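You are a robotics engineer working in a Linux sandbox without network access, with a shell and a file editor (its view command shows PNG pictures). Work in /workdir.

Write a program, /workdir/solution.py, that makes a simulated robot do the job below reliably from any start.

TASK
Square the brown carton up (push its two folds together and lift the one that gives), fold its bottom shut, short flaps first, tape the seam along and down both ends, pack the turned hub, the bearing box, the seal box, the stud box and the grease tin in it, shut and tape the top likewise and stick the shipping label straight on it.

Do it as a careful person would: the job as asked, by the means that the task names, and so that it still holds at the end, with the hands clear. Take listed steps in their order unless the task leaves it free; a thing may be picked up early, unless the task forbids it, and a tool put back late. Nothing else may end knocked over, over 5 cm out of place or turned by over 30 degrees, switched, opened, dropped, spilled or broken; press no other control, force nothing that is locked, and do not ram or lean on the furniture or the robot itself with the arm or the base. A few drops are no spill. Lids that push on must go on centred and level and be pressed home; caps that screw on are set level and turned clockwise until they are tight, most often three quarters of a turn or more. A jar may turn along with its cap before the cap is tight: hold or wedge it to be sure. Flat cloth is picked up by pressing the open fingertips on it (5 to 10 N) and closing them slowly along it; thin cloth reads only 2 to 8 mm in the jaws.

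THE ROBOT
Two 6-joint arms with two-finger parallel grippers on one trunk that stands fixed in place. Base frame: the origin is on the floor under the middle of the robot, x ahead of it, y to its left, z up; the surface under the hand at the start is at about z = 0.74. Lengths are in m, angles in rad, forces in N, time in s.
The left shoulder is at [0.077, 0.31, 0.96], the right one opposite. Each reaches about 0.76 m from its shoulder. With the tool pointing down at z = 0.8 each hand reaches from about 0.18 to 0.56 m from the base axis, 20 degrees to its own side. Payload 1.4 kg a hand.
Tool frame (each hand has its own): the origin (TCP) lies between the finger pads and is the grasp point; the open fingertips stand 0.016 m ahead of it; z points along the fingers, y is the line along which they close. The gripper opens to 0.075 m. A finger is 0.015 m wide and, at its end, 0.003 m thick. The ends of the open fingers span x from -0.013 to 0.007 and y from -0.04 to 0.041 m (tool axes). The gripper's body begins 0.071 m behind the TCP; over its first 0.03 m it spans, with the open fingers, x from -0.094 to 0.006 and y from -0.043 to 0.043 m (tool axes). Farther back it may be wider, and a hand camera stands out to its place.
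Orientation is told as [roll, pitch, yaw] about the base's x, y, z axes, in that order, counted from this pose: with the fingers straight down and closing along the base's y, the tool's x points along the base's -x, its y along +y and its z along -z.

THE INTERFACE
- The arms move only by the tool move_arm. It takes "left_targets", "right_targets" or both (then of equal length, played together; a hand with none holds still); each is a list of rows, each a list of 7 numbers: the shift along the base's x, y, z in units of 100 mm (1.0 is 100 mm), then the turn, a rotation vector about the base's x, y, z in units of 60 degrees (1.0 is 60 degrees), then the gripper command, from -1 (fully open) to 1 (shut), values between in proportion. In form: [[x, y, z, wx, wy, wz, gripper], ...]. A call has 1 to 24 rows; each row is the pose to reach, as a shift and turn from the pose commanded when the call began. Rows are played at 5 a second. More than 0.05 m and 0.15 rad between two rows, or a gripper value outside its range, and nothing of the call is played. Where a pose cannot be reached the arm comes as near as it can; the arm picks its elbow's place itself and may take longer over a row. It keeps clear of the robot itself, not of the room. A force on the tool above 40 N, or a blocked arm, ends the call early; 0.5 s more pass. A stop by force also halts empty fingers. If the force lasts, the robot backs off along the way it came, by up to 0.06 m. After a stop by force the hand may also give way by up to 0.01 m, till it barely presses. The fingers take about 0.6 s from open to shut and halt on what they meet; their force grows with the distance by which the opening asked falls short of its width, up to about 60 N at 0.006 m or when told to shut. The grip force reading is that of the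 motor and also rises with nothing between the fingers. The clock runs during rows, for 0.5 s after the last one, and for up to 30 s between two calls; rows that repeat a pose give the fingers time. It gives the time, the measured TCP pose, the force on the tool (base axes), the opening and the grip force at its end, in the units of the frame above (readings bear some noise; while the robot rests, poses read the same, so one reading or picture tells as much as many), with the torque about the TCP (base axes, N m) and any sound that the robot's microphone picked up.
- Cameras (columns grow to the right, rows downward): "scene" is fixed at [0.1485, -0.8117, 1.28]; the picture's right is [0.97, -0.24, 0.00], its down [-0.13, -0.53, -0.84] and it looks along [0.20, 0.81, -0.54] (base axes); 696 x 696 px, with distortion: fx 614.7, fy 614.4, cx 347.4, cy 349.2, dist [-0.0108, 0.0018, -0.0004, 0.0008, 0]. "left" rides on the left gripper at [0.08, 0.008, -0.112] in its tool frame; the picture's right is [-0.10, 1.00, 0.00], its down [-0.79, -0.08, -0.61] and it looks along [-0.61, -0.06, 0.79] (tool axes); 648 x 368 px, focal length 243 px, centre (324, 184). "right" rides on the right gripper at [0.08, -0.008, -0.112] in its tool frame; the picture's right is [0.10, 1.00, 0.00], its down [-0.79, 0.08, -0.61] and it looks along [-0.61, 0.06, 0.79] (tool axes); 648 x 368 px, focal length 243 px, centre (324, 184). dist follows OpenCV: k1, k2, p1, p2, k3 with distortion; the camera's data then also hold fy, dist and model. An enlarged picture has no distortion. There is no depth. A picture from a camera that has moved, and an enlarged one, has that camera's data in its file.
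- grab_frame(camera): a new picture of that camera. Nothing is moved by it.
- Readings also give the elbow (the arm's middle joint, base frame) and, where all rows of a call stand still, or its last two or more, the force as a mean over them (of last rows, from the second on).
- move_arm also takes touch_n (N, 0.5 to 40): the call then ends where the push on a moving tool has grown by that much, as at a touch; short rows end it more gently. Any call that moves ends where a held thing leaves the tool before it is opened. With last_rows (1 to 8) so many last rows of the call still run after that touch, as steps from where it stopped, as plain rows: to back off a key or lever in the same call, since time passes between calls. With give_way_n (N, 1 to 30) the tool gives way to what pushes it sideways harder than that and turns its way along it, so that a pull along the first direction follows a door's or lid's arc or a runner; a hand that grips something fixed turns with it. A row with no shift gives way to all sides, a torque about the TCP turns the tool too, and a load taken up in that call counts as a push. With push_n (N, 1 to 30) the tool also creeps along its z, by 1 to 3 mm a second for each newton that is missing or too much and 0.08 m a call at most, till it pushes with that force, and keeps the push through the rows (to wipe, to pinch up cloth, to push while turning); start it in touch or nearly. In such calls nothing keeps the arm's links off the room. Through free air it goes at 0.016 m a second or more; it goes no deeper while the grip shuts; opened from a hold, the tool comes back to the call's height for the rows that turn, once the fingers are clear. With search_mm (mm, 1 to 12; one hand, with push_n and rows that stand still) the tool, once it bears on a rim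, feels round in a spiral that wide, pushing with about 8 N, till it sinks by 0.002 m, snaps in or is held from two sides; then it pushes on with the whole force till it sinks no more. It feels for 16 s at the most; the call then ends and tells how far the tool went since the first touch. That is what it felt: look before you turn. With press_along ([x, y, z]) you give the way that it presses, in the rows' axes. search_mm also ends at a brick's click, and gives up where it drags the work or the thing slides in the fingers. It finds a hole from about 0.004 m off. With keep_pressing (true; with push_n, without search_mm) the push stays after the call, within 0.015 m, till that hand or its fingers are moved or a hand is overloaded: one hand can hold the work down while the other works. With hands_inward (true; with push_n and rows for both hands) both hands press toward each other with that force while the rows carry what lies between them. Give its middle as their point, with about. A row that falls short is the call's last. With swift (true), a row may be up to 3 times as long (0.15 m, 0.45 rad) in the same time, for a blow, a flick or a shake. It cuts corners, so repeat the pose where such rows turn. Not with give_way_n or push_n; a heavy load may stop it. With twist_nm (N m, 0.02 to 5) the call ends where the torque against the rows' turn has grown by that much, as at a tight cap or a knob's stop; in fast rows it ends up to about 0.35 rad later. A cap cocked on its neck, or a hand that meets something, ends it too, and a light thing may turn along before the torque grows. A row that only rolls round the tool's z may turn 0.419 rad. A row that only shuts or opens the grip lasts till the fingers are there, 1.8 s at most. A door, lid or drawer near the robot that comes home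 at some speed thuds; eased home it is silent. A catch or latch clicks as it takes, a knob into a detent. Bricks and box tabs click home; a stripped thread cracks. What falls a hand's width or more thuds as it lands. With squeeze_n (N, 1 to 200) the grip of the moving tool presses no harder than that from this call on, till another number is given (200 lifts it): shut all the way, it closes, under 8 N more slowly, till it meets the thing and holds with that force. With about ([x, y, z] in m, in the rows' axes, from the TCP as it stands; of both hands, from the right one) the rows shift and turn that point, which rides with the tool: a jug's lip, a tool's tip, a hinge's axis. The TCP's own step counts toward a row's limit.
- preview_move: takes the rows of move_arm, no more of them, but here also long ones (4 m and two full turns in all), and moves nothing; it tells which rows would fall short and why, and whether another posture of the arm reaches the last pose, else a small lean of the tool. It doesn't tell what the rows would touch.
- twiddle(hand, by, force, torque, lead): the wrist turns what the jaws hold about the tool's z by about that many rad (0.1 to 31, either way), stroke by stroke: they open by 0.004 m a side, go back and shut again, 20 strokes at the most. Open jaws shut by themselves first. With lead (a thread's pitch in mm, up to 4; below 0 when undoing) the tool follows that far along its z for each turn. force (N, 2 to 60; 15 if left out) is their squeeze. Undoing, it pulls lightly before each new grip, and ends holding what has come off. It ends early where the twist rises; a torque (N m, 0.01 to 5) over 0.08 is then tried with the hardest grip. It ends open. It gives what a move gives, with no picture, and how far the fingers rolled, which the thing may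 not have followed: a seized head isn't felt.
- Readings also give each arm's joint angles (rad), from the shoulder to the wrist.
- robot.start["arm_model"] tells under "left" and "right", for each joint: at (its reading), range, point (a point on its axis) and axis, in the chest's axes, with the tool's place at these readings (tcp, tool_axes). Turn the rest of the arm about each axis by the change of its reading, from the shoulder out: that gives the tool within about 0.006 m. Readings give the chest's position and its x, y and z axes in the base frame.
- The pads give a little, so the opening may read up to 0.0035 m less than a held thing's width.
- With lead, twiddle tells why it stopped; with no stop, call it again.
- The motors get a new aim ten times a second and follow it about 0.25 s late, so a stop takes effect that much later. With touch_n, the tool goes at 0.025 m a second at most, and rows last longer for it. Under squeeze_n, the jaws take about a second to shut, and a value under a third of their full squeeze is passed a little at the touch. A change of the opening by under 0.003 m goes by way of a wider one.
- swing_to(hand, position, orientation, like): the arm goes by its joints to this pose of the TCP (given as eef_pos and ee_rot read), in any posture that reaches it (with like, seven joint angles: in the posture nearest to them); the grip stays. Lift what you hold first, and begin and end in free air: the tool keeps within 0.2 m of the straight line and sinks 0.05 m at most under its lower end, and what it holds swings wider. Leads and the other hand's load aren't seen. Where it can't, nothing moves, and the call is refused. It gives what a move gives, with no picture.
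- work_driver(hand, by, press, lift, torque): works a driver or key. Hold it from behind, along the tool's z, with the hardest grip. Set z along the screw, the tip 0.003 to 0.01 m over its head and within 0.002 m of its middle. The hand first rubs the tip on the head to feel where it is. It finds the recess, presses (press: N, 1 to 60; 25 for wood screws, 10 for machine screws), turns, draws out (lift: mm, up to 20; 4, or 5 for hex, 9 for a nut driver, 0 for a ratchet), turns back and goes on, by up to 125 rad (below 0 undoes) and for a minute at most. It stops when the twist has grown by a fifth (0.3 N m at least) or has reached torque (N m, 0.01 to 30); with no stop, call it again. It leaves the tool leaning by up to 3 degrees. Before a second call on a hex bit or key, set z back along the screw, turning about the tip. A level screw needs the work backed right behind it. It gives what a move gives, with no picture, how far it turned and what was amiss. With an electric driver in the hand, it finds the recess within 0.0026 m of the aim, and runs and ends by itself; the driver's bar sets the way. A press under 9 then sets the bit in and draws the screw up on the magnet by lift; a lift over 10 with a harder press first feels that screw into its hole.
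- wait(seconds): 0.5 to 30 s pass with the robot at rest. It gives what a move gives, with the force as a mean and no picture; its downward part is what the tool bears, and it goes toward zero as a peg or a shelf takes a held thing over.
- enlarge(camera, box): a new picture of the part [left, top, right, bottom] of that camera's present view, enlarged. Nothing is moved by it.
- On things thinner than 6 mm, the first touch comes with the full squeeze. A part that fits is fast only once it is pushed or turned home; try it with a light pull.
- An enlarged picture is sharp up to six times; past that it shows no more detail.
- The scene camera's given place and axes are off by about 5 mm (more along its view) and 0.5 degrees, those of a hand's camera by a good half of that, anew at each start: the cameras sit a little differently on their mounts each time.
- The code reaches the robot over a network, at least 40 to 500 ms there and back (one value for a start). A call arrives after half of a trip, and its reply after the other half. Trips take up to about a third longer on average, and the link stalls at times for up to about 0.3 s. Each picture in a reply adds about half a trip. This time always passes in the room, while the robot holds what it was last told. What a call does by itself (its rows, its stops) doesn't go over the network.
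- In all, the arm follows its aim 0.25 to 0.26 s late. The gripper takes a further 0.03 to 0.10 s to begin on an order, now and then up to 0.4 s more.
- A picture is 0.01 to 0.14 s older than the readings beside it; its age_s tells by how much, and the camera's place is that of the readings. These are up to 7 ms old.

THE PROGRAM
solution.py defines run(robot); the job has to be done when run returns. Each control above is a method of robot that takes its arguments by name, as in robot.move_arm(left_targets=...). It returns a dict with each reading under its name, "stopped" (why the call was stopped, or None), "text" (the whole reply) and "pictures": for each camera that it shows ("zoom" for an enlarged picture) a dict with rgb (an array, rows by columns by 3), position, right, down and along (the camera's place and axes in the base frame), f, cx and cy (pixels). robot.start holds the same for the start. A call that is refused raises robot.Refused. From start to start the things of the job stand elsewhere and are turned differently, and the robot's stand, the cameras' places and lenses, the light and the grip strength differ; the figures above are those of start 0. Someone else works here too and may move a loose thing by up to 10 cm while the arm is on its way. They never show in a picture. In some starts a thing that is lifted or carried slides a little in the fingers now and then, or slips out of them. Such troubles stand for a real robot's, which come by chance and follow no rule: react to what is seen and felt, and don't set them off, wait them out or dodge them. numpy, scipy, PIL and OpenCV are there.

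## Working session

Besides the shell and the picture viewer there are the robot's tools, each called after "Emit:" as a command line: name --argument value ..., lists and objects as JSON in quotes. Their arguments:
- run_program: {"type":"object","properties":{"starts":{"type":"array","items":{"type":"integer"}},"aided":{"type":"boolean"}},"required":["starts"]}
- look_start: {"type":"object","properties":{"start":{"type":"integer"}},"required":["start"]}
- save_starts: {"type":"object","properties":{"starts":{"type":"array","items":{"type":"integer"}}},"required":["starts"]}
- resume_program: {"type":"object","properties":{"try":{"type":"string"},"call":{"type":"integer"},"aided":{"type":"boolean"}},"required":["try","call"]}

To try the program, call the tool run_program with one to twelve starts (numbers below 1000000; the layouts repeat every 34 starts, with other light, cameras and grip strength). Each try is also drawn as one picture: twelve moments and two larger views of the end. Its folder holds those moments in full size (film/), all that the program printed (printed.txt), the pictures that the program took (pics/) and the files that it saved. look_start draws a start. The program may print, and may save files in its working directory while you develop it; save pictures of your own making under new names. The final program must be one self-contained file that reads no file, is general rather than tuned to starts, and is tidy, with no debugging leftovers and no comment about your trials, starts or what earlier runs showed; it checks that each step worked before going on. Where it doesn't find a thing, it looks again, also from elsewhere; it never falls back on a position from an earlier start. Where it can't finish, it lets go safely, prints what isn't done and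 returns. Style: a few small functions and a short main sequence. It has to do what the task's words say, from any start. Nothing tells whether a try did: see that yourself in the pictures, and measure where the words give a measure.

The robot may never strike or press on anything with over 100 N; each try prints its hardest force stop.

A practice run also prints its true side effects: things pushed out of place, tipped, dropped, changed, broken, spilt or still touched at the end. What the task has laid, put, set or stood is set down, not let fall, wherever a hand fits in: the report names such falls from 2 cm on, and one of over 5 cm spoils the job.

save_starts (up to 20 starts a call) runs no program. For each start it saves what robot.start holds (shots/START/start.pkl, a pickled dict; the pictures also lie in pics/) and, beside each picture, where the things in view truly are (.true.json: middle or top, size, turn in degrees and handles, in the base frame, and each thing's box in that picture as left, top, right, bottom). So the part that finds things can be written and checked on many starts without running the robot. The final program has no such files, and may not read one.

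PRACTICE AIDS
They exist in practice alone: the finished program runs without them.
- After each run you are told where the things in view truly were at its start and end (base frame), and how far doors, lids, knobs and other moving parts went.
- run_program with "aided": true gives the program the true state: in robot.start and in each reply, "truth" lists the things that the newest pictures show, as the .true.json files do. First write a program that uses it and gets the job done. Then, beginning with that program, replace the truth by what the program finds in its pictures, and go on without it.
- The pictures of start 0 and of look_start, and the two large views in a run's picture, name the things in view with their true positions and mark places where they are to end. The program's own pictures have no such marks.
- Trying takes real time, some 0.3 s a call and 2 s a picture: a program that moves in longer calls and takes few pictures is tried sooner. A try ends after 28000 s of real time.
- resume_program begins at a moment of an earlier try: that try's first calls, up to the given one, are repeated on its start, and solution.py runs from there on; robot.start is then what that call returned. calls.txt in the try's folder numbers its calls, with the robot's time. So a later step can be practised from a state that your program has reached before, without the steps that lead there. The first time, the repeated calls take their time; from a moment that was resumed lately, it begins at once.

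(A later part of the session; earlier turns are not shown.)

```bash
cd /workdir && cat dev/shapes.py dev/see.py dev/dbg.py
```

```text
GOODS = {'turned hub': (0.052, 0.052, 0.03), 'bearing box': (0.052, 0.052, 0.02), 'seal box': (0.052, 0.052, 0.022),
         'stud box': (0.07, 0.042, 0.028), 'grease tin': (0.05, 0.05, 0.026)}
PAINT = {'stud box': 'yellow', 'seal box': 'green', 'bearing box': 'blue', 'grease tin': 'red', 'turned hub': 'grey'}
ROUND = ('turned hub', 'grease tin')
LONG, WIDE, HIGH, FLAP, BOARD = 0.21, 0.15, 0.092, 0.0755, 0.003
GUN_HEIGHT, LABEL_HEIGHT = 0.028, 0.075
ORIGIN = Spot((0, 0), 0)


class Carton(namedtuple('Carton', 'spot standing wall flaps')):
    """Where the carton's middle is, whether it stands on an end, and the angles of its walls and flaps.

    The flaps go near, right, far, left: first those on top, or toward the robot while it lies, then the others."""

    def boards(self):
        sine, cosine = sincos(self.wall)
        long, short = LONG * X, WIDE * (cosine * X + sine * Z)
        corners = (0 * X, long, long + short, short) + 0.004 * max(cosine, 0) ** 2 * np.outer((0, 0, 1, 1), Z)
        boards = []
        for k, side in enumerate((long, short, -long, -short)):
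            along, length, half = unit(side), np.linalg.norm(side), HIGH / 2 - 0.003 * (k % 2)
            inward = np.cross(along, Y)
            middle = corners[k] + (side - long - short) / 2
            boards.append(Block(middle, np.c_[along, Y, inward], vec(length / 2 + BOARD / 2, half, BOARD / 2)))
            for end, angle in ((-Y, self.flaps[k]), (Y, self.flaps[k + 4])):
                out = sincos(angle)[1] * end + sincos(angle)[0] * inward
                boards.append(Block(middle + half * end + out * FLAP / 2, np.c_[along, out, np.cross(along, out)],
                                    vec(length / 2 - 0.002, FLAP / 2, BOARD / 2)))
        R, at = self.spot.R @ turn(X, -90 * self.standing), self.spot(0, 0, self.middle)
        return [Block(at + R @ board.at, R @ board.R, board.half) for board in boards]

    def solids(self):
        return [(cuboid(board), 'brown') for board in self.boards()]

    @property
    def middle(self):
        if not self.standing:
            return (WIDE * sincos(self.wall)[0] + BOARD) / 2
        return HIGH / 2 + (BOARD / 2 if self.flaps[4] > 45 else FLAP)

    @property
    def rim(self):
        return self.middle + HIGH / 2

    @property
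    def base(self):
        """The spot of the wall on which it lies."""
        return self.spot.moved(-WIDE / 2 * sincos(self.wall)[1])

    def opened(self, wall):
        return self._replace(spot=self.base.moved(WIDE / 2 * sincos(wall)[1]), wall=wall)

    def rolled(self, spot):
        return Carton(spot, not self.standing, 90, np.roll(self.flaps, 4 * self.standing))

    def hull(self):
        corners = (np.vstack([cuboid(board) for board in self.boards()]) - self.spot.at) @ self.spot.R
        low, high = corners.min(axis=0), corners.max(axis=0)
        return Block(self.spot(*(low + high) / 2), self.spot.R, (high - low) / 2)

    def variants(self):
        """The shapes that it may have taken."""
        if not self.standing:
            return [self.opened(wall) for wall in (2, 15, 45, 75, 110)]
        return [self.bent((1, 3), short).bent((0, 2), long) for short, long in ((-35, 0), (0, 0), (50, 0), (88, 0), (90, 50), (90, 90))]

    def bent(self, which, angle):
        flaps = self.flaps.copy()
        flaps[list(which)] = angle
        return self._replace(flaps=flaps)


def flat_carton(base):
    return Carton(base, False, 90, np.zeros(8)).opened(2.0)


def good_solids(name, spot):
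    if name == 'grease tin':
        return [(drum(spot, 0.025, 0.016, 0.026), 'red')]
    if name == 'turned hub':
        return [(drum(spot, 0.0265, 0.005, 0.009), 'thing'), (drum(spot, 0.0185, 0.009, 0.03), 'thing')]
    return [(cuboid(spot.block(GOODS[name])), 'thing')]


def gun_solids(at, R):
    """The tape gun with its middle at a point, its length along R's x and its roll's axis along R's z."""
    parts = [(drum(ORIGIN, 0.054, -0.022, 0.026, 0.037, 0.0085), 'brown'),
             (drum(ORIGIN, 0.036, 0.0262, 0.027, 0.037, 0.0085), 'red'),
             (drum(ORIGIN, 0.012, -0.023, 0.025, 0.1415, -0.0505), 'thing'),
             (cuboid(Block(ORIGIN(-0.09, -0.017, 0.001), ORIGIN.R, vec(0.063, 0.0095, 0.015))), 'red')]
    return [(at + (points - ORIGIN.at) @ R.T, colour) for points, colour in parts]


def lying_gun(spot):
    return gun_solids(spot(0, 0, GUN_HEIGHT), spot.R)


def label_solids(spot):
    """The label, and the feeder that it juts out of."""
    return [(cuboid(Block(spot(0, 0, LABEL_HEIGHT), spot.R, vec(0.05, 0.032, 0.0003))), 'white'),
            (cuboid(spot.block((0.108, 0.11, 0.073), 0.035)), 'thing')]


LOOKOUTS = (((0.30, 0.22, 0.99, -5, 0, 0), (0.28, -0.52, 0.98, -15, 0, 0)),
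            ((0.42, 0.16, 0.95, -65, 15, 0), (0.38, -0.42, 0.95, 60, 15, 0)),
            ((0.33, 0.02, 0.95, -35, 15, 35), (0.32, -0.30, 0.93, 0, 25, -30)),
            ((0.30, 0.30, 1.00, 0, 10, 0), (0.32, -0.06, 0.97, 25, 5, -10)))


def look_round(rig, up=0.0):
    """Views of the whole table from several sides; a hand that holds something stays where it is."""
    views = []
    for poses in LOOKOUTS:
        free = {arm: Aim(vec(*pose[:3]) + up * Z, facing(*pose[3:]), OPEN) for arm, pose in zip(rig.arms, poses) if not len(arm.held)}
        rig.travel(free)
        views += [rig.eyes.hand(arm) for arm in free]
    return views + [rig.eyes.fixed()]


def seek(rig, what, finder, at, arms):
    """What a finder makes of the views from here, or else of views from all round."""
    found = finder([rig.eyes.close_up(at)] + [rig.eyes.hand(arm) for arm in arms])
    for up in (0.06, 0.1):
        if found is None:
            found = finder(look_round(rig, up))
    if found is None:
        raise Stuck(f'the {what} is not to be seen')
    return found


def note_carton(rig, carton):
    rig.carton, rig.blocks['carton'] = carton, carton.hull()
    check_carton(rig)  # DEV
    return carton


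def see_carton(rig, *guesses):
    guesses = guesses or (rig.carton,)
    middle, loose = guesses[0].spot(0, 0, guesses[0].middle), np.any([guess.flaps[:4] != rig.carton.flaps[:4] for guess in guesses], axis=0)
    return note_carton(rig, seek(rig, 'carton', lambda views: find_carton(views, guesses, loose), middle, rig.arms))


def note_gun(rig, gun):
    rig.gun = gun
    rig.blocks.update(roll=gun.block((0.17, 0.125, 0.06), 0.068), handle=gun.block((0.14, 0.024, 0.046), -0.085, -0.017))
    check_spot(rig, 'red tape gun', gun)  # DEV
    return gun


def see_gun(rig, guess):
    finder = lambda views: find_gun(views, around(guess, 0.13, 0.015), guess.heading + np.arange(-45, 46, 15))
    return note_gun(rig, seek(rig, 'tape gun', finder, guess.at, [rig.right]))


def note_label(rig, label):
    rig.label = label
    rig.blocks.update(feeder=label.block((0.115, 0.118, 0.076), 0.036), label=Block(label(-0.035, 0, 0.073), label.R, vec(0.017, 0.033, 0.006)))
    check_spot(rig, 'shipping label', label.moved(degrees=-90))  # DEV
    return label


def note_good(rig, name, spot):
    rig.goods[name], rig.blocks[name] = spot, spot.block(GOODS[name])
    check_spot(rig, name, spot)  # DEV
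    return spot


def open_places(rig, places, but=()):
    """Those of the places that lie on the free table and on no known thing."""
    return clear_of(within(places, rig.low + 0.015, rig.high - 0.015), rig.others(('table', 'label', *but)))


def see_good(rig, name, guess, arm):
    def finder(views):
        places = around(guess, 0.13, 0.008) if len(views) < 4 else table_places(0.012)
        return find_good(views, name, open_places(rig, places, [name]))
    return note_good(rig, name, seek(rig, name, finder, guess.at, [arm]))


def take_stock(rig, views):
    """Set the cameras and arms right by the flat carton's outline and find all things; tells whether all were found."""
    carton, found = find_flat(views)
    log('flat q %.2f' % found.quality)  # DEV
    if found.quality < 0.55:
        return False
    views = rig.eyes.learn(found.errors, views)
    rig.note(rig.reply)
    for arm in rig.arms:
        arm.reset(OPEN)
    gun = find_gun(views, table_places(0.02), range(-180, 180, 20))
    label = find_label(views, table_places(0.015), range(-45, 46, 15))
    if gun is None or label is None:
        return False
    note_carton(rig, carton), note_gun(rig, gun), note_label(rig, label)
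    rig.low, rig.high = free_table(views, carton.spot, [carton.hull(), label.block((0.15, 0.12, 0.07), 0.02)])
    rig.blocks['table'] = Block(vec(rig.low[0] + 0.4, 0, TABLE - 0.1), np.eye(3), vec(0.4, 1, 0.1))
    rig.blocks['leaflet'] = Block(vec(rig.high[0] + 0.11, 0, TABLE + 0.14), np.eye(3), vec(0.1, 1, 0.14))
    log('table', rig.low, rig.high)  # DEV
    for name in PAINT:
        spot = find_good(views, name, open_places(rig, table_places(0.012), [name]))
        if spot is None:
            return False
        note_good(rig, name, spot)
    return True


def survey(rig):
    rig.goods = {}
    first = [rig.eyes.view(rig.robot.start['pictures'][name], arm) for name, arm in (('scene', None), ('left', rig.left), ('right', rig.right))]
    if not (take_stock(rig, first + look_round(rig)) or any(take_stock(rig, look_round(rig, up)) for up in (0.0, 0.04))):
        raise Stuck('not all things of the job are to be seen')
    rig.gun_home = rig.gun


# ---- development only ----
import os, time, json, pickle, glob
np.set_printoptions(precision=3, suppress=True, linewidth=200)
_log = open('trace.txt', 'a')
TRUTH, SEEN = {}, []
def log(*a):
    print(*a, file=_log, flush=True)
def _trace(self, arm, reply):
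    extra = [k + ':' + str(reply[k])[:80] for k in reply if not k.startswith(('left_', 'right_', 'chest')) and k not in ('truth', 'pictures', 'text', 'time', 'stopped') and 'joints allow' not in k and 'stop' not in k]
    f = lambda v, k=1: ','.join('%d' % round(x * k) for x in v)
    log(arm.name[0].upper(), 't%.0f' % reply['time'], 'at', f(arm.at, 1000), 'e', f(arm.at - arm.aim.at, 1000),
        'd', f(np.degrees(rotvec(arm.R @ arm.aim.R.T))), 'F', f(arm.force), 'w%.1f' % (1000 * arm.width), 'c%d/%d' % (1000 * np.linalg.norm(arm.sent[0] - arm.p), np.degrees(np.linalg.norm(rotvec(arm.sent[1] @ arm.R.T)))), reply['stopped'] or '', *extra)
Rig.trace = _trace
def last_pic():
    return os.path.basename(max(glob.glob('pics/*.png') or ['-']))[:-4]
def start_no():
    return int(os.getcwd().rsplit('start', 1)[1].split('_')[0])
def wrap(d, p): return (d + p / 2) % p - p / 2
class Spy:
    def __init__(self, robot): self.r, self.start, self.Refused, self.t = robot, robot.start, robot.Refused, robot.start['time']
    def __getattr__(self, name):
        def call(**k):
            r = getattr(self.r, name)(**k); self.t = r.get('time', self.t)
            if name in ('move_arm',): TRUTH.clear()
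            for t in r.get('truth') or []: TRUTH[t['name'].replace('brown carton ', '')] = t
            return r
        return call
_view = Eyes.view
def _view2(self, picture, holder=None):
    with open('views.pkl', 'ab') as f:
        pickle.dump((last_pic(), {k: v for k, v in picture.items() if k != 'rgb'}, holder and holder.name, {k: v for k, v in RIG.reply.items() if k.startswith(('left_', 'right_', 'time'))}, self.errors, [a.held for a in self.arms], getattr(RIG, 'carton', None) and (RIG.carton.spot.at, RIG.carton.spot.heading, *RIG.carton[1:]), dict(TRUTH)), f)
    return _view(self, picture, holder)
Eyes.view = _view2
def nows():
    return ' '.join('%s=%d' % (''.join(w[0] for w in k.split()), round(v['now'])) for k, v in sorted(TRUTH.items()) if 'now' in v and abs(v['now']) > 2 and k not in ('back wall', 'right wall'))
def check_carton(rig):
    c, t = rig.carton, TRUTH.get('brown carton'); e = ''
    if t:
        sn, co = sincos(c.wall)
        front = c.base(0, 0) if not c.standing else c.spot(-.075 * co, -.0735 * sn) if c.flaps[4] < 45 else c.spot(0, .0735)
        e = 'err %d,%d,%.0f' % (*((front - t['centre']) @ c.spot.R * 1000)[:2].round(), wrap(c.spot.heading - t['yaw'], 180)) + (' tilt %s' % t.get('tilt') if abs(wrap(t.get('tilt', 0), 90)) > 2 else '')
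    log('##', last_pic()[:3], '%.3f,%.3f,%.0f w%.0f' % (*c.spot.at[:2], c.spot.heading, c.wall), c.flaps[:4].round().astype(int), e, nows())
def check_spot(rig, name, s):
    t = TRUTH.get(name)
    log('#', name[:8], '%.3f,%.3f,%.0f' % (*s.at[:2], s.heading), 'err %d,%d,%.0f' % (*((s.at - t['centre']) * 1000)[:2].round(), wrap(s.heading - t['yaw'], 1 if name in ROUND else 90)) if t else '')
def shot(rig, tag, p, size=.45):
    rig.eyes.close_up(p, size); log('shot', last_pic()[:3], tag, nows())
def freeze(v):
    return ('Spot', v.at, v.heading) if isinstance(v, Spot) else (type(v).__name__, *map(freeze, v)) if isinstance(v, tuple) and hasattr(v, '_fields') else {k: freeze(x) for k, x in v.items()} if isinstance(v, dict) else ('v', v)
def thaw(v):
    return {k: thaw(x) for k, x in v.items()} if isinstance(v, dict) else v[1] if v[0] == 'v' else Spot(*v[1:]) if v[0] == 'Spot' else globals()[v[0]](*map(thaw, v[1:]))
def checkpoint(rig, k, name):
    rig.note(rig.robot.wait(seconds=0.5))
    state = {n: freeze(v) for n, v in vars(rig).items() if n not in ('robot', 'left', 'right', 'arms', 'reply', 'eyes')}
    pickle.dump((name, state, rig.eyes.errors, [{n: freeze(v) for n, v in vars(a).items()} for a in rig.arms], rig.start0), open('/workdir/ckpt/%d_%.2f.pkl' % (start_no(), rig.robot.t), 'wb'))
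    log('=====', name, 't=%.2f' % rig.robot.t, 'cpu %.0f' % time.process_time(), time.strftime('%T'))
def resumed(robot):
    global RIG
    s = robot.start
    if s['time'] < 1:
        RIG = Rig(Spy(robot)); RIG.start0 = {k: v for k, v in s.items() if k != 'truth'}
        pickle.dump(RIG.start0, open('start.pkl', 'wb'))
        return RIG, None
    f = min(glob.glob('/workdir/ckpt/%d_*.pkl' % start_no()), key=lambda f: abs(float(f.split('_')[-1][:-4]) - s['time']))
    name, state, errors, arms, start0 = pickle.load(open(f, 'rb')); log('resume', f, name, s['time'])
    spy = Spy(robot); spy.start = start0; pickle.dump(start0, open('start.pkl', 'wb'))
    RIG = rig = Rig(spy); rig.eyes.learn(errors, [])
    for n, v in state.items(): setattr(rig, n, thaw(v))
    for a, d in zip(rig.arms, arms): vars(a).update({n: thaw(v) for n, v in d.items()})
    rig.note(s)
    return rig, name
def run_steps(robot, steps):
    rig, name = resumed(robot)
    names = [n for n, _ in steps]
    for k, (n, step) in list(enumerate(steps))[names.index(name) if name else 0:]:
        if k and n != name: checkpoint(rig, k, n)
        try: step(rig)
        except Exception as e:
            import traceback; log('note FAIL', n, repr(e), [(f.name, f.lineno) for f in traceback.extract_tb(e.__traceback__)][2:]); print('FAIL', n, repr(e)[:100]); return
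    checkpoint(rig, 99, 'end')
```

```bash
cd /workdir && cat dev/box.py
```

```text
def park(rig, *arms):
    rig.travel({arm: Aim(arm.shoulder + (0.3, 0.2 * arm.shoulder[1], 0.06), facing(0, 20), OPEN) for arm in arms})


def arrive(rig, goals):
    """Bring the hands near the carton and make sure that it still stands where it stood."""
    before = rig.carton.spot
    rig.travel(goals)
    if see_carton(rig).spot.off(before) > 0.025:
        raise Upset('the carton has been moved')
    return rig.carton


def withdraw(rig):
    """Draw the empty hands back and up from whatever they touch."""
    for arm in rig.arms:
        if not len(arm.held):
            arm.work_with(FINGERTIP)
            back = arm.at - 0.04 * arm.R[:, 2] + 0.01 * Z
            with suppress(Upset):
                rig.follow({arm: [Aim(arm.at), Aim(back), Aim(back + 0.06 * Z)]}, speed=0.08)


def until(rig, task, done, step, tries=5):
    """Repeat a step till it has done its work."""
    for _ in range(tries):
        if done():
            return
        try:
            step()
        except Upset as trouble:
            log('note', task, trouble)  # DEV
            withdraw(rig)
            see_carton(rig)
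    if not done():
        raise Stuck(f'could not {task}')


def drag_flat(rig, goal):
    """Slide the flat carton under two fingertips."""
    L, R = rig.arms
    flat, holds = rig.carton.base, {L: (-0.06, facing(-50, 35)), R: (0.17, facing(15, 25))}
    pull = lambda u: 2.5 * (goal(u) - flat(u)) / max(np.linalg.norm(goal(u) - flat(u)), 0.02)
    aims = lambda spot, z, press=0, drag=0: {
        arm: Aim(spot(u, 0, z), faced, SHUT, drag * pull(u) - press * Z) for arm, (u, faced) in holds.items()}
    both = lambda steps, **how: rig.follow({arm: [step[arm] for step in steps] for arm in holds}, **how)
    flat = arrive(rig, aims(flat, 0.06)).base
    both([aims(flat, 0.03)])
    rig.settle(L, R)
    both([aims(flat, 0.013), aims(flat, 0.013, 6)], speed=0.06, hold=1)
    both([aims(flat.toward(goal, s), 0.013, 6, 1) for s in np.linspace(0, 1, 6)], speed=0.07, hold=1)
    both([aims(goal, 0.013, 6), aims(goal, 0.016), aims(goal, 0.07)], speed=0.1)
    see_carton(rig, flat_carton(goal), flat_carton(flat))


def opening_hands(rig, flat, gaping):
    """How the left hand is to pin the lip and the right one to lift the fold, and how easy that is."""
    L, R = rig.arms
    near = rig.others(('table', 'carton'))
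    pins = [(lean, off) for off in (15, 25, 35, 45, 55) for lean in ((38, 34, 30, 42) if gaping else (28, 24, 33))]
    pin = lambda style: facing(flat.heading + 90 - style[1], style[0], -90)
    hook = lambda lean: facing(flat.heading + 175, lean, -90)
    style, left = rig.easiest(L, pins, lambda s: [Aim(flat(0.018, -0.132, 0.02), pin(s), SHUT), Aim(flat(0.018, -0.105), pin(s), SHUT, -14 * Z)], near, 0.08)
    lean, right = rig.easiest(R, (38, 33, 28, 23), lambda s: [Aim(flat(u, -0.03, z), hook(s), jaws(0.04)) for u, z in ((0.3, 0), (0, 0.09))], near, 0.15)
    return pin(style), hook(lean), min(left, right)


def swing_open(rig):
    """Pin the lower flap with the left hand; the right pushes the right fold in and lifts it.

    Of a flat carton only a narrow lip can be pinned, so it is opened a little. Once it gapes, it is opened fully."""
    L, R = rig.arms
    flat, wall = rig.carton.base, rig.carton.wall
    gaping = wall > 5
    arc = lambda angle, r: hinge + r * (sincos(angle)[0] * Z + sincos(angle)[1] * flat.a)
    pin, hook, ease = opening_hands(rig, flat, gaping)
    log('hook', np.degrees(np.arccos(-hook[2, 2])).round(), 'pin', np.degrees(np.arccos(-pin[2, 2])).round(), heading(pin[:, 2]).round(), round(ease, 2))  # DEV
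    R.work_with(FINGERTIP - 0.02 * Y)
    hinge = flat(0.105, -0.03)
    flat = arrive(rig, {L: Aim(flat(0.018, -0.132, 0.06), pin, SHUT), R: Aim(arc(max(wall - 25, 0), 0.175) + 0.07 * Z, hook, jaws(0.04))}).base
    lip, hinge, n = flat(0.018, -0.132), flat(0.105, -0.03), flat.n
    fold = arc(max(wall - 25, 0), 0.175)
    rig.follow({L: [Aim(lip + 0.02 * Z)], R: [Aim(fold + 0.02 * Z)]}, speed=0.1)
    rig.settle(L, R)
    if gaping:
        lip[2], hinge[2] = rig.floors
        rig.follow({L: [Aim(lip + 0.012 * Z), Aim(lip + 0.028 * n + 0.01 * Z)], R: [Aim(arc(max(wall - 25, 2), 0.175))] * 2}, speed=0.05)
        rig.settle(L, within=0.002)
        hold = lip + 0.03 * n + 0.002 * Z
        rig.go(L, hold, push=-14 * Z, speed=0.03, spin=0.15, hold=1)
    else:
        rig.follow({L: [Aim(lip, push=-2 * Z)], R: [Aim(fold, push=-2 * Z)]}, speed=0.03, hold=1)
        lip[2], hinge[2] = rig.floors = L.at[2], R.at[2]
        rig.follow({L: [Aim(lip + 0.02 * Z), Aim(lip + 0.005 * Z)], R: [Aim(arc(0, 0.175) + 0.025 * Z)] * 2}, speed=0.04)
        rig.settle(L, within=0.001)
        hold = lip + 0.028 * n + 0.002 * Z
        rig.follow({L: [Aim(lip + 0.016 * n + 0.005 * Z), Aim(lip + 0.028 * n, push=n - 3 * Z), Aim(hold, push=n - 13 * Z)]},
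                   speed=0.03, spin=0.15, hold=1)
    log('lip height', 1000 * (L.at[2] - lip[2]), rig.floors)  # DEV
    flat = see_carton(rig).base
    hinge = flat(0.105, -0.03, hinge[2] - TABLE)
    inward = unit((L.at - arc(0, 0.15)) * (1, 1, 0))
    if gaping:
        steps = [(max(wall - 25, 2), 0.165, 0)] + [(angle, 0.139, 2) for angle in np.arange(max(wall - 10, 4), 66, 5)]
        steps += [(angle, 0.135, 3) for angle in range(70, 141, 10)]
        rig.follow({L: [Aim(hold, push=-14 * Z - 0.7 * push * inward) for _, _, push in steps],
                    R: [Aim(arc(angle, r), push=push * inward) for angle, r, push in steps]}, speed=0.06, hold=1)
        shot(rig, 'max', flat(0, 0, .05))  # DEV
        rig.robot.wait(seconds=5)
        back = [arc(angle, 0.135) for angle in range(130, 69, -10)] + [arc(60, 0.15), arc(60, 0.17), arc(60, 0.2)]
    else:
        rig.follow({R: [Aim(arc(0, 0.17) + 0.02 * Z), Aim(arc(0, 0.17), push=-Z),
                        Aim(arc(0, 0.143), push=3 * inward - Z)]}, speed=0.04, hold=1)
        hinge = R.at - 0.148 * flat.a
        rig.follow({R: [Aim(arc(angle, 0.145), push=2.5 * inward) for angle in range(5, 36, 5)]}, speed=0.03, hold=5)
        shot(rig, 'gape', flat(0, 0, .05))  # DEV
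        back = [arc(15, 0.148), arc(8, 0.165), arc(15, 0.18)]
    rig.follow({R: [Aim(at) for at in back], L: [Aim(hold, push=-13 * Z)] * len(back)}, speed=0.08)
    rig.follow({L: [Aim(L.at + 0.006 * Z - 0.003 * n), Aim(lip + 0.02 * Z), Aim(lip + 0.06 * Z)]}, speed=0.08)
    R.work_with(FINGERTIP)
    see_carton(rig, *map(rig.carton.opened, (75, 45, 15) if gaping else (12, 2)))


def square(rig, station):
    def step():
        if rig.carton.wall <= 5 and rig.carton.base.off(station) > 0.02:
            drag_flat(rig, station)
        else:
            swing_open(rig)
    until(rig, 'square the carton up', lambda: rig.carton.wall > 62, step, 9)


class Carry:
    """A way to clamp the carton's end walls, lift it, roll it about its length and set it down as the goal shows.

    The left hand's two fingertips turn the carton; the right hand's tip is the pivot."""

    def __init__(self, rig, carton, goal):
        self.carton, self.goal, self.roll = carton, goal, 90 * (carton.standing != goal.standing)
        marks = [(0, 0.035), (1, 0.035)] + [(share, 0) for share in np.linspace(0, 1, 7)]
        middle = (carton.spot.heading + goal.spot.heading) / 2 + 180
        spins = sorted(range(-105, 121, 15), key=lambda spin: abs(spin - self.roll))
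        styles = ([(0, lean, spin) for spin in spins for lean in (65, 75, 55, 88)],
                  [(middle - off, lean, spin) for off in (0, 15, 30, 45, 60) for lean in (60, 50, 70) for spin in (0, -45, 45, -90, 90)])
        near = [rig.others(['carton']) + [Block(spot(0, 0, z), spot.R, vec(0.098, 0.14, 0.14))]
                for spot, _, z in (self.place(share) for share, _ in marks)]
        self.styles, self.ease = {}, np.inf
        for arm, choices in zip(rig.arms, styles):
            eases = lambda style: (rig.ease(arm, self.aim(arm, style, *mark), blocks) for mark, blocks in zip(marks, near))
            self.styles[arm], ease = best_of(choices, eases, 0.15)
            self.ease = min(self.ease, ease)

    def place(self, share):
        done = np.clip(1.5 * share - 0.25, 0, 1)
        sine, cosine = sincos(self.roll * done)
        height = self.carton.middle * cosine + self.goal.middle * sine + (0.025 if self.roll else 0.012) * min(1, 6 * share, 6 - 6 * share)
        return self.carton.spot.toward(self.goal.spot, done), self.roll * done, height

    def aim(self, arm, style, share, away=0.0, press=0.0):
        spot, turned, z = self.place(share)
        if arm.name == 'left':
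            faced = turn(spot.a, style[2] - turned) @ facing(spot.heading, style[1])
            return Aim(spot(-LONG / 2 - away, 0, z), faced, jaws(0.06), press * spot.a)
        return Aim(spot(LONG / 2 + away, 0, z), facing(*style), SHUT, -press * spot.a)


def carry(rig, goal):
    way, force = Carry(rig, rig.carton, goal), 4.5 if rig.goods else 7
    log('carry', list(way.styles.values()), '%.2f' % way.ease)  # DEV
    both = lambda steps, **how: rig.follow({arm: [way.aim(arm, style, *s) for s in steps] for arm, style in way.styles.items()}, **how)
    way.carton = arrive(rig, {arm: way.aim(arm, style, 0, 0.035) for arm, style in way.styles.items()})
    both([(0, 0.02)])
    rig.settle(*rig.arms)
    both([(0, 0.002), (0, 0, force)], speed=0.04, hold=1)
    both([(share, 0, force) for share in np.linspace(0, 1, 19)[1:]], speed=0.1, spin=0.5, hold=1)
    shot(rig, 'down', goal.spot(0, 0, .1))  # DEV
    both([(1, 0.002), (1, 0.035)], speed=0.05)
    see_carton(rig, goal, way.carton)


def bring(rig, station):
    """Have the standing carton at a station, its walls square."""
    there = lambda: rig.carton.spot.off(station) < 0.03 and abs(rig.carton.wall - 90) < 7
    until(rig, 'move the carton', there, lambda: carry(rig, rig.carton._replace(spot=station, wall=90)), 3)


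def roll_over(rig, station):
    """Give the carton a quarter turn about its length, so that the side toward the robot comes up."""
    was = rig.carton.standing
    until(rig, 'turn the carton over', lambda: rig.carton.standing != was, lambda: carry(rig, rig.carton.rolled(station)), 3)


def flap_tip(hinge, out, angle, lever):
    """A point on a flap that is folded inward by an angle."""
    sine, cosine = sincos(angle)
    return hinge + lever * (cosine * Z - sine * out)


def short_aim(carton, arm, style, angle, effort=0.85, lever=0.06):
    """The aim for a fingertip on a short flap at an angle; it pushes inward, or outward if the effort is negative."""
    out, (sine, cosine) = carton.spot.a * (-1 if arm.name == 'left' else 1), sincos(angle)
    force = effort * (angle * effort >= 0) * min(2.5 + 0.058 * abs(angle), 7)
    faced = facing(heading(-out) + style[0], np.interp(angle, (0, 135), (style[1], 30)) if effort >= 0 else style[1] - 18, style[2])
    return Aim(flap_tip(carton.spot(0, 0.008, carton.rim) + 0.107 * out, out, angle, lever), faced, SHUT, -force * (cosine * out + sine * Z))


def short_styles(rig, carton, poses=((-25,), (30,), (70,), (140,))):
    near = rig.others(['carton']) + [carton.spot.block((LONG - 0.01, WIDE - 0.01, carton.rim - 0.05))]
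    return {arm: rig.easiest(arm, [(off, lean, roll) for off in offs for lean in (55, 45, 35) for roll in (0, -20, 20)],
                             lambda style: [short_aim(carton, arm, style, *pose) for pose in poses], near, 0.06)
            for arm, offs in zip(rig.arms, ((0, 10, 20), (0, -10, -20, -30, -40)))}


def work_short(rig, start, ready, bend, dwell, leave, outcomes):
    """Bend both short flaps at once, so that the pushes cancel, and keep them bent for a while."""
    styles = short_styles(rig, rig.carton, [ready] + bend[::2])
    log('fold', list(styles.values()))  # DEV
    aims = lambda pose: {arm: short_aim(rig.carton, arm, style, *pose) for arm, (style, _) in styles.items()}
    both = lambda poses, **how: rig.follow({arm: [aims(pose)[arm] for pose in poses] for arm in rig.arms}, **how)
    arrive(rig, aims(start))
    both([ready], speed=0.12)
    rig.settle(*rig.arms)
    both(bend, speed=0.06, spin=0.3, hold=1)
    rig.robot.wait(seconds=dwell)
    shot(rig, 'max', rig.carton.spot(0, 0, .1))  # DEV
    both(leave, speed=0.1)
    see_carton(rig, *(rig.carton.bent((1, 3), angle) for angle in outcomes))


def fold_short(rig):
    """The short flaps spring back, so they are folded well past level."""
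    first = min(rig.carton.flaps[1], rig.carton.flaps[3], 0)
    work_short(rig, (first - 15, 0, 0.11), (first - 25,), [(angle,) for angle in (*np.arange(first, 55, 15), 60, 80, 100, 120, 140)],
               6, [(120, 0), (90, 0), (60, 0), (30, 0), (15, 0, 0.1)], (88, 60, 20))


def spread_short(rig):
    """Bend the short flaps outward, so that a hand fits in."""
    first, idle = max(rig.carton.flaps[1], rig.carton.flaps[3], 0), -1e-3
    work_short(rig, (first + 20, idle, 0.11), (first + 30, idle), [(angle, -0.6) for angle in np.linspace(first, -80, 6)],
               2, [(-50, idle), (-20, idle), (10, idle), (10, idle, 0.11)], (-35, -10))


def long_aim(hinge, out, style, angle, lever=0.06):
    aside = np.interp(angle, (50, 90), (0, 0.025)) * np.cross(Z, out)
    faced = facing(heading(-out) + style[0], np.interp(angle, (0, 70), (style[1], 42)), style[2])
    return Aim(flap_tip(hinge, out, angle, lever) + aside, faced, SHUT)


def long_styles(rig, carton):
    near = rig.others(['carton']) + [carton.spot.block((LONG - 0.01, WIDE - 0.01, carton.middle))]
    aims = lambda side: lambda style: [long_aim(carton.spot(0, 0.08 * side, carton.rim), side * carton.spot.n, style, angle) for angle in (-25, 30, 90)]
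    styles = [(off, lean, roll) for off in (45, 55, 65, 35) for lean in (55, 45, 65) for roll in (0, -20, 20)]
    return {arm: rig.easiest(arm, styles, aims(side), near, 0.06) for arm, side in zip(rig.arms, (1, -1))}


def fold_long(rig):
    """Crease the far flap while the right hand backs the carton, then the near one while the left holds it down."""
    L, R = rig.arms
    styles, box = long_styles(rig, rig.carton), rig.carton.spot
    log('fold', list(styles.values()))  # DEV
    n, outs = box.n, {L: box.n, R: -box.n}
    hinges_of = lambda carton: {arm: carton.spot(0, 0, carton.rim + 0.003) + 0.08 * out for arm, out in outs.items()}
    aim = lambda arm, *pose: long_aim(hinges[arm], outs[arm], styles[arm][0], *pose)
    backing = lambda *pose: aim(R, *pose)._replace(R=facing(box.heading + 110, 55))

    def fold(worker, helper, hold, give):
        out, angle, force, start = outs[worker], 0.0, 5.5, hinges[worker] - (helper.at @ n) * n
        for _ in range(9):
            sine, cosine = sincos(angle)
            hinge = lambda: start + (helper.at @ n) * n - give * (0.3 + 0.7 * cosine) * out
            hinges[worker] = hinge()
            rig.follow({worker: [aim(worker, min(angle + 22, 90), 0.064)._replace(push=-force * (cosine * out + sine * Z))],
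                        helper: [hold._replace(push=hold.push + force * cosine * out)]}, speed=0.06, hold=1)
            reach = worker.at - hinge()
            before, angle = angle, max(np.degrees(np.arctan2(-reach @ out, reach[2])), 0)
            log('note %.0f %.0f r%.3f' % (angle, force, np.hypot(reach @ out, reach[2])))  # DEV
            if angle > 80:
                return
            force = min(force + (2 if angle < before + 10 else 0.5), 12)

    hinges = hinges_of(rig.carton)
    hinges = hinges_of(arrive(rig, {L: aim(L, -15, 0.11), R: backing(-50, 0.05)}))
    rig.follow({L: [aim(L, -25)], R: [backing(-45, 0.035)]}, speed=0.12)
    rig.settle(L, R)
    rig.follow({L: [aim(L, 0)._replace(push=-2 * n)], R: [backing(0, 0.025)._replace(push=2 * n)]}, speed=0.05, hold=1)
    hinges[L] = hinges[L] + ((R.at - R.aim.at) @ n) * n
    fold(L, R, Aim(R.aim.at), 0.014)
    hinges[R] = hinges[L] - 0.16 * n
    pin = aim(L, 90, 0.057)._replace(push=-14 * Z)
    rig.follow({L: [pin] * 2, R: [backing(-40, 0.045), aim(R, -15)]}, speed=0.08)
    fold(R, L, pin, 0.006)
    rig.robot.wait(seconds=4)
    shot(rig, 'folded', box(0, 0, .15), .35)  # DEV
    rig.follow({arm: [aim(arm, *pose) for pose in ((75,), (50,), (20, 0.1))] for arm in rig.arms}, speed=0.1)
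    see_carton(rig, *(rig.carton.bent((0, 2), angles) for angles in ((50, 50), (10, 50), (10, 10))))
```

```bash
cd /workdir && cat dev/tape.py dev/goods.py
```

```text
GUN_BALLS = np.array([(0.037 + 0.03 * c, 0.0085 + 0.03 * s, 0, 0.03) for s, c in map(sincos, range(0, 360, 45))]
                     + [(0.1415, -0.0505, z, 0.014) for z in (-0.014, 0.014)] + [(0.115, -0.025, 0, 0.027)]
                     + [(u, -0.017, 0, 0.018) for u in (-0.138, -0.11, -0.08, -0.05)])
ROLLER, GUN_MASS = vec(0.1415, -0.0505, 0), vec(0.03, 0, 0)
Grasp = namedtuple('Grasp', 'at R')
PLAIN = Grasp(vec(-0.045, -0.017, 0), facing(0, 30))
REVERSED = Grasp(vec(-0.057, -0.017, 0), facing(0, 15, 180))
ROLLER_WAY = ((0.165, -0.05, 90), (0.1, 0.016, 90), (0, 0.012, 85), (-0.075, 0.012, 40), (-0.12, -0.05, 32), (-0.175, -0.02, 70))


def grasp_aim(gun, grasp, up=0.0):
    return Aim(gun(*grasp.at[:2], GUN_HEIGHT + up), gun.R @ grasp.R, OPEN)


def hold_gun(rig, grasp):
    """From now on the right arm's aims place the roller."""
    rig.grasp, local = grasp, lambda p: (p - grasp.at) @ grasp.R
    rig.right.work_with(local(ROLLER), (4.2, local(GUN_MASS)), np.c_[local(GUN_BALLS[:, :3]), GUN_BALLS[:, 3]])


def see_grasp(rig):
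    """Measure how the gun sits in the hand."""
    R = rig.right
    axes = R.R @ rig.grasp.R.T
    pose = lambda x: (R.p + axes @ (x[:3] - Rot.from_rotvec(x[3:]).apply(rig.grasp.at)), axes @ Rot.from_rotvec(x[3:]).as_matrix())
    R.held = R.held[:0]
    views = [rig.eyes.close_up(pose(np.zeros(6))[0], 0.4)] + [rig.eyes.hand(arm) for arm in rig.arms]
    found = fit(views, lambda x: gun_solids(*pose(x)), np.zeros(6), vec(0.01, 0.005, 0.01, 0.04, 0.12, 0.04), (24, 16, 10, 6, 4, 3))
    at, axes = pose(found.numbers * (found.quality > 0.3))
    log('gun in hand q%.2f' % found.quality, found.numbers[:3] * 1000, np.degrees(found.numbers[3:]), 'err', TRUTH.get('red tape gun') and ((at - TRUTH['red tape gun']['centre']) * 1000).round())  # DEV
    hold_gun(rig, Grasp((R.p - at) @ axes, axes.T @ R.R))


def take_gun(rig, grasp):
    """Grip the lying gun by its handle and lift it."""
    R = rig.right
    R.work_with(np.zeros(3))
    for _ in range(3):
        before = rig.gun
        rig.travel({R: grasp_aim(before, grasp, 0.08)})
        if see_gun(rig, before).off(before) < 0.02:
            break
    rig.follow({R: [grasp_aim(rig.gun, grasp, 0.03)]}, speed=0.1)
    rig.settle(R)
    rig.follow({R: [grasp_aim(rig.gun, grasp)]}, speed=0.1)
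    rig.settle(R)
    rig.go(R, grip=SHUT, hold=3)
    if not 0.012 < R.width < 0.03:
        rig.go(R, grip=OPEN, hold=2)
        raise Upset('the tape gun is not in the hand')
    hold_gun(rig, grasp)
    del rig.blocks['roll'], rig.blocks['handle']
    rig.shift(R, 0.07 * Z, speed=0.1)
    see_grasp(rig)


def lay_gun(rig, spot):
    """Set the gun down flat and let go."""
    R = rig.right
    lying = lambda up: Aim(spot(*ROLLER[:2], GUN_HEIGHT + up), spot.R @ rig.grasp.R)
    rig.travel({R: lying(0.07)})
    rig.follow({R: [lying(0.015)]}, speed=0.1)
    rig.settle(R)
    rig.follow({R: [lying(0.0)]}, speed=0.05)
    R.work_with(np.zeros(3))
    rig.go(R, speed=0.05, spin=0.2)
    rig.go(R, grip=OPEN, hold=2)
    rig.shift(R, 0.08 * Z)
    R.work_with(FINGERTIP)
    see_gun(rig, spot)


def gun_rest(rig):
    """A place far to the right where the gun can be taken both ways."""
    R, near = rig.right, rig.others(('table', 'carton', 'roll', 'handle'))

    def eases(spot):
        yield 10 * (spot(-0.1)[0] - rig.low[0]) + 0.1
        yield 10 * gap(np.c_[spot(0, 0, GUN_HEIGHT) + GUN_BALLS[:, :3] @ spot.R.T, GUN_BALLS[:, 3]], near + [rig.carton.hull()])
        yield from (rig.ease(R, grasp_aim(spot, grasp, up), near) for grasp in (REVERSED, PLAIN) for up in (0, 0.08))
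    R.work_with(np.zeros(3))
    rests = [Spot((x, y), way) for y in np.arange(-0.72, -0.5, 0.02) for way in range(20, 80, 10) for x in rig.low[0] + vec(0.1, 0.07, 0.13)]
    rest, ease = best_of(rests, eases, 0.12)
    log('gun rest', rest.at, rest.heading, ease)  # DEV
    R.work_with(FINGERTIP)
    return rest


def move_gun(rig, spot):
    def step():
        if not len(rig.right.held):
            take_gun(rig, PLAIN)
        lay_gun(rig, spot)
    until(rig, 'move the tape gun', lambda: not len(rig.right.held) and rig.gun.off(spot) < 0.025, step, 4)


def roller_aim(rig, carton, u, z, dip, push=np.zeros(3)):
    """The aim for the roller at u along the seam and z over the top, the gun's head dipped by so many degrees."""
    return Aim(carton.spot(u, 0, carton.rim + 0.002 + z), carton.spot.R @ turn(Y, dip) @ turn(X, 90) @ rig.grasp.R, SHUT, push)


def astride_aim(carton, up, width, press=0.0, back=0.0):
    """The aim for the left hand with a finger on each long flap."""
    return Aim(carton.spot(-0.075 - back, 0, carton.rim + 0.002 + up), facing(carton.spot.heading, 40), jaws(width), -press * Z)


def steadying_aim(carton, up=0.0, press=0.0, against=0.0):
    """The aim for the left hand on the far long flap, out of the gun's way."""
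    return Aim(carton.spot(-0.035, 0.018, carton.rim + 0.002 + up), facing(carton.spot.heading - 60, 60, 45), SHUT, -press * Z - against * carton.spot.a)


def hold_flaps(rig):
    """Press both long flaps flat with the left hand, while the gun waits at the right end."""
    L, R = rig.arms
    carton = arrive(rig, {L: astride_aim(rig.carton, 0.085, 0.075), R: roller_aim(rig, rig.carton, LONG / 2 + 0.06, -0.035, 90)})
    rig.settle(L)
    for step in (((0.05, 0.075), (0.035, 0.068, 5), (0.026, 0.056, 9)), ((0.014, 0.044, 13),), ((0.002, 0.03, 16),) * 2):
        rig.follow({L: [astride_aim(carton, *pose) for pose in step]}, speed=0.06)
    if min(see_carton(rig, carton.bent((0, 2), 88), carton.bent((0, 2), 60)).flaps[[0, 2]]) < 80:
        raise Upset('the long flaps do not go down')


def run_tape(rig):
    """Run the roller up one end, along the seam and down the other end, and cut the tape there."""
    L, R = rig.arms
    carton, box, end = rig.carton, rig.carton.spot, (LONG + BOARD) / 2 + 0.012
    a, height = box.a, carton.rim + 0.002

    def roll(poses, push, *free):
        for pose in poses:
            rig.follow({R: [roller_aim(rig, carton, *pose, push)]}, speed=0.05, spin=0.4)
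            rig.steer(R, box.n, *free)
            log('gun', ((R.at - box(0, 0, height)) @ box.R * 1000).round(), (R.force @ box.R).round(), rig.reply.get('heard', ''))  # DEV

    rig.follow({R: [roller_aim(rig, carton, end + 0.018, -0.05, 90)]}, speed=0.06)
    see_grasp(rig)
    rig.follow({R: [roller_aim(rig, carton, end + 0.01, -0.05, 90)]}, speed=0.06)
    rig.settle(R, within=0.003)
    roll([(end, z, 90) for z in (-0.05, -0.03, -0.012)], -6 * a, Z)
    roll([(end, 0.004, 90), (end - 0.012, 0.016, 90)], -1.5 * a)
    rig.follow({L: [astride_aim(carton, 0.002, 0.03, 13)]})
    roll([(end - 0.02, 0.012, 90)], -4 * Z, a)
    roll([(u, 0.012, 85) for u in (0.08, 0.055, 0.03, 0.0)], -8 * Z, a)
    shot(rig, 'half', box(0, 0, height), .35)  # DEV
    rig.follow({L: [astride_aim(carton, 0.005, 0.03), astride_aim(carton, 0.035, 0.03, 0, 0.01), Aim(box(-0.1, 0.09, height + 0.05), steadying_aim(carton).R),
                    Aim(box(-0.03, 0.12, height + 0.05), grip=SHUT)]}, speed=0.12)
    roll([(-0.025, 0.012, 70), (-0.05, 0.012, 55), (-0.075, 0.012, 40)], -8 * Z, a)
    roll([(-0.09, 0.012, 32), (-0.1, 0.012, 32)], -8 * Z, a)
    roll([(-0.1, 0.014, 32), (-end - 0.01, 0.012, 32)], 0 * a, a, Z)
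    rig.follow({L: [steadying_aim(carton, 0.025)]}, speed=0.12)
    rig.settle(L, within=0.003)
    rig.follow({L: [steadying_aim(carton, 0, 15)]}, speed=0.05)
    shot(rig, 'steady', box(0, 0, height), .35)  # DEV
    roll([(-end - 0.01, -0.004, 32), (-end - 0.006, -0.014, 32)], 0 * a, a, Z)
    roll([(-end, -0.014, 32)], 3 * a, Z)
    rig.follow({L: [steadying_aim(carton, 0, 15, 3)]}, speed=0.05)
    roll([(-end, z, 32) for z in (-0.016, -0.028, -0.04, -0.052)], 6.5 * a, Z)
    shot(rig, 'finish', box(-end, 0, height), .25)  # DEV
    roll([(-end, -0.054, 48), (-end - 0.004, -0.054, 58)], 4 * a, Z)
    rig.follow({L: [steadying_aim(carton, 0, 15)], R: [roller_aim(rig, carton, -end - 0.01, -0.054, 62)]}, speed=0.05)
    roll([(-end - 0.03, -0.05, 65), (-end - 0.06, -0.02, 70), (-end - 0.06, 0.04, 70)], 0 * a)
    rig.follow({L: [steadying_aim(carton, 0.004), steadying_aim(carton, 0.05)]}, speed=0.1)
    see_carton(rig, carton.bent((0, 2), 90), carton.bent((0, 2), 50))
    rig.travel({L: Aim(box(-0.17, 0.12, height + 0.1), facing(box.heading - 25, 35), OPEN)}); rig.eyes.hand(L)  # DEV


Berth = namedtuple('Berth', 'u v z lean tilt')
BERTHS = {'bearing box': Berth(0.07, 0, 0.006, -20, 0), 'seal box': Berth(-0.07, 0, 0.006, 30, 0),
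          'stud box': Berth(0, 0.032, 0.006, 0, 12), 'turned hub': Berth(0, -0.032, 0.003, 0, -8),
          'grease tin': Berth(0, 0.002, 0.034, 0, 0)}
WEIGHTS = {'bearing box': 1.0, 'seal box': 0.4, 'stud box': 1.0, 'turned hub': 2.0, 'grease tin': 0.6}
LEANS = (0, 20, 35, 46)


def girth(name):
    return 0.037 if name == 'turned hub' else GOODS[name][1]


def grip_aim(name, spot, lean, up=0.0, slack=0.023):
    """The aim for a hand round a good; the jaws close across the spot's heading."""
    faced = facing(spot.heading, lean)
    return Aim(spot(0, 0, up + (0.028 if name == 'turned hub' else 0.02)) + faced @ FINGERTIP, faced, jaws(girth(name) + slack))


def holds(name, spot, skews=(0,)):
    """The spot with all headings at which a hand can close on the good."""
    ways = range(0, 360, 20 if name in ROUND else 180 if name == 'stud box' else 90)
    return [spot.moved(degrees=way + skew) for skew in (skews[:1] if name in ROUND else skews) for way in ways]


def handy(rig, arm, name, spots, lean):
    """Of these spots, the first at which an arm can easily hold a good; and that ease."""
    near, loose = rig.others([name]), rig.others([name, 'table'])

    def eases(spot):
        low = grip_aim(name, spot, lean)
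        yield from (rig.ease(arm, aim, near) for aim in (low, grip_aim(name, spot, lean, 0.07)))
        yield 10 * gap(arm.balls(arm.solve(*arm.tool(low))[0], low.grip)[-2:], loose)
    return best_of(spots, eases, 0.1)


def taking(rig, arm, name, leans):
    """The easiest hold and lean with which an arm can take a good where it stands; and that ease."""
    def eases(way):
        yield handy(rig, arm, name, [way[0]], way[1])[1] - 0.002 * way[2]
    ways = [(spot, lean, abs(skew)) for skew in (0, 15, -15) for lean in leans for spot in holds(name, rig.goods[name], (skew,))]
    (spot, lean, _), ease = best_of(ways, eases, 0.1)
    return spot, lean, ease


def free_spots(rig, name, favoured, taboo=()):
    """Places for a good, well apart from all else, the nearest to a favoured one first."""
    places = within(table_places(0.025), rig.low + 0.045, rig.high - 0.045)
    blocks = rig.others((name, 'table', 'leaflet')) + list(taboo)
    places = [at for at in places if at[1] > -0.2 and gap(np.r_[at, 0.06][None], blocks) > 0]
    return [Spot(at, 0) for at in sorted(places, key=lambda at: np.linalg.norm(at[:2] - favoured))]


def take_good(rig, arm, name, spot, lean):
    before = rig.goods[name]
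    rig.travel({arm: grip_aim(name, spot, lean, 0.07)})
    now = see_good(rig, name, before, arm)
    spot = min(holds(name, now if name not in ROUND else Spot(now.at, spot.heading), (0, 15, -15)), key=spot.off)
    if np.linalg.norm(now.at - before.at) > 0.02:
        raise Upset(f'the {name} has been moved')
    for up in (0.03, 0.0):
        rig.follow({arm: [grip_aim(name, spot, lean, up)]}, speed=0.1)
        rig.settle(arm, within=0.002)
    rig.go(arm, grip=SHUT, hold=3)
    log('grip', name, arm.width)  # DEV
    if abs(arm.width + 0.002 - girth(name)) > 0.006:
        raise Upset(f'the {name} is not in the hand')
    arm.work_with(FINGERTIP, (WEIGHTS[name], np.zeros(3)), (0, 0, 0.005, 0.035))
    del rig.blocks[name]
    rig.shift(arm, 0.07 * Z, speed=0.12)


def put_good(rig, arm, aim, over):
    """Lower the held good by aims that are given for a height and a slack of the jaws, and let it go."""
    shut = lambda up: aim(up, 0)._replace(grip=SHUT)
    for up in (over, 0.012):
        rig.follow({arm: [shut(up)]}, speed=0.1)
        rig.settle(arm, within=0.002)
    rig.follow({arm: [shut(-0.003)]}, speed=0.04, hold=1)
    log('down', (arm.at - shut(0).at) * 1000)  # DEV
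    arm.work_with(FINGERTIP)
    rig.follow({arm: [aim(0, 0)._replace(grip=SHUT)]})
    rig.follow({arm: [aim(0, 0.013)]}, hold=2)
    rig.follow({arm: [aim(0.035, 0.013), aim(over + 0.03, 0.013)]}, speed=0.1)


def move_good(rig, arm, name, targets):
    """Have an arm take a good to the first of some spots that it reaches well."""
    def eases(lean):
        yield taking(rig, arm, name, [lean])[2]
        yield handy(rig, arm, name, places, lean)[1]
    places = [spot for target in targets for spot in holds(name, target)]
    lean, ease = best_of(LEANS, eases, 0.1)
    log('move', arm.name, name, lean, round(ease, 2))  # DEV
    place = handy(rig, arm, name, places, lean)[0]
    take_good(rig, arm, name, *taking(rig, arm, name, [lean])[:2])
    rig.travel({arm: grip_aim(name, place, lean, 0.07)._replace(grip=SHUT)})
    put_good(rig, arm, lambda up, slack: grip_aim(name, place, lean, up, slack), 0.04)
    see_good(rig, name, place, arm)


def relay_spots(rig, arm, name, leans):
    """A few spots at which an arm could take a good with ease."""
    spots = []
    for free in free_spots(rig, name, (rig.low[0] + 0.08, 0.02))[:40]:
        way = heading(free.at - arm.shoulder)
        found = [handy(rig, arm, name, [free.moved(degrees=way + by) for by in (0, 30, -30, 60, -60, 90, -90)], lean) for lean in leans]
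        spots += [spot for spot, ease in found if ease > 0.06][:1]
        if len(spots) > 5:
            break
    return spots


def hand_over(rig, arm, name, leans):
    """Tells whether an arm can take a good with one of these leans; if not, the good is moved to where it can."""
    if taking(rig, arm, name, leans)[2] > 0.05:
        return True
    mover = max(rig.arms, key=lambda mover: taking(rig, mover, name, LEANS)[2])
    park(rig, rig.arms[mover is rig.left])
    move_good(rig, mover, name, relay_spots(rig, arm, name, leans))
    park(rig, mover)
    return False


def berth_aim(carton, name, up, slack):
    u, v, z, lean, tilt = BERTHS[name]
    spot, tilted = carton.spot.moved(u, v, 180), turn(carton.spot.a, tilt)
    aim = grip_aim(name, spot, lean, 0, slack)
    rise = z + up + abs(sincos(tilt)[0]) * GOODS[name][1] / 2
    return Aim(spot(0, 0, rise) + tilted @ (aim.at - spot.at), tilted @ aim.R, aim.grip)


def pack_good(rig, name):
    R, lean = rig.right, BERTHS[name].lean
    if hand_over(rig, R, name, [lean]):
        take_good(rig, R, name, *taking(rig, R, name, [lean])[:2])
        rig.travel({R: berth_aim(rig.carton, name, 0.19 - BERTHS[name].z, 0)._replace(grip=SHUT)})
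        carton = see_carton(rig)
        put_good(rig, R, lambda up, slack: berth_aim(carton, name, up, slack), 0.15 - BERTHS[name].z)
        del rig.goods[name]
        rig.eyes.hand(R)  # DEV


def pack(rig):
    for name in BERTHS:
        until(rig, f'pack the {name}', lambda: name not in rig.goods, lambda: pack_good(rig, name), 6)


def stow(rig, zones):
    """Put the goods out of the zones in which the carton is to be worked, and within reach of the left hand."""
    L = rig.left

    def step(name):
        if hand_over(rig, L, name, LEANS):
            move_good(rig, L, name, free_spots(rig, name, (0.36, 0.2), zones))

    def clear(name):
        return clearance([rig.blocks[name]], zones) > 0.002 and np.linalg.norm((rig.goods[name].at - L.shoulder)[:2]) < 0.665

    for name in sorted(GOODS, key=lambda name: rig.goods[name].at[0]):
        until(rig, f'move the {name} aside', lambda: clear(name), lambda: step(name))
```

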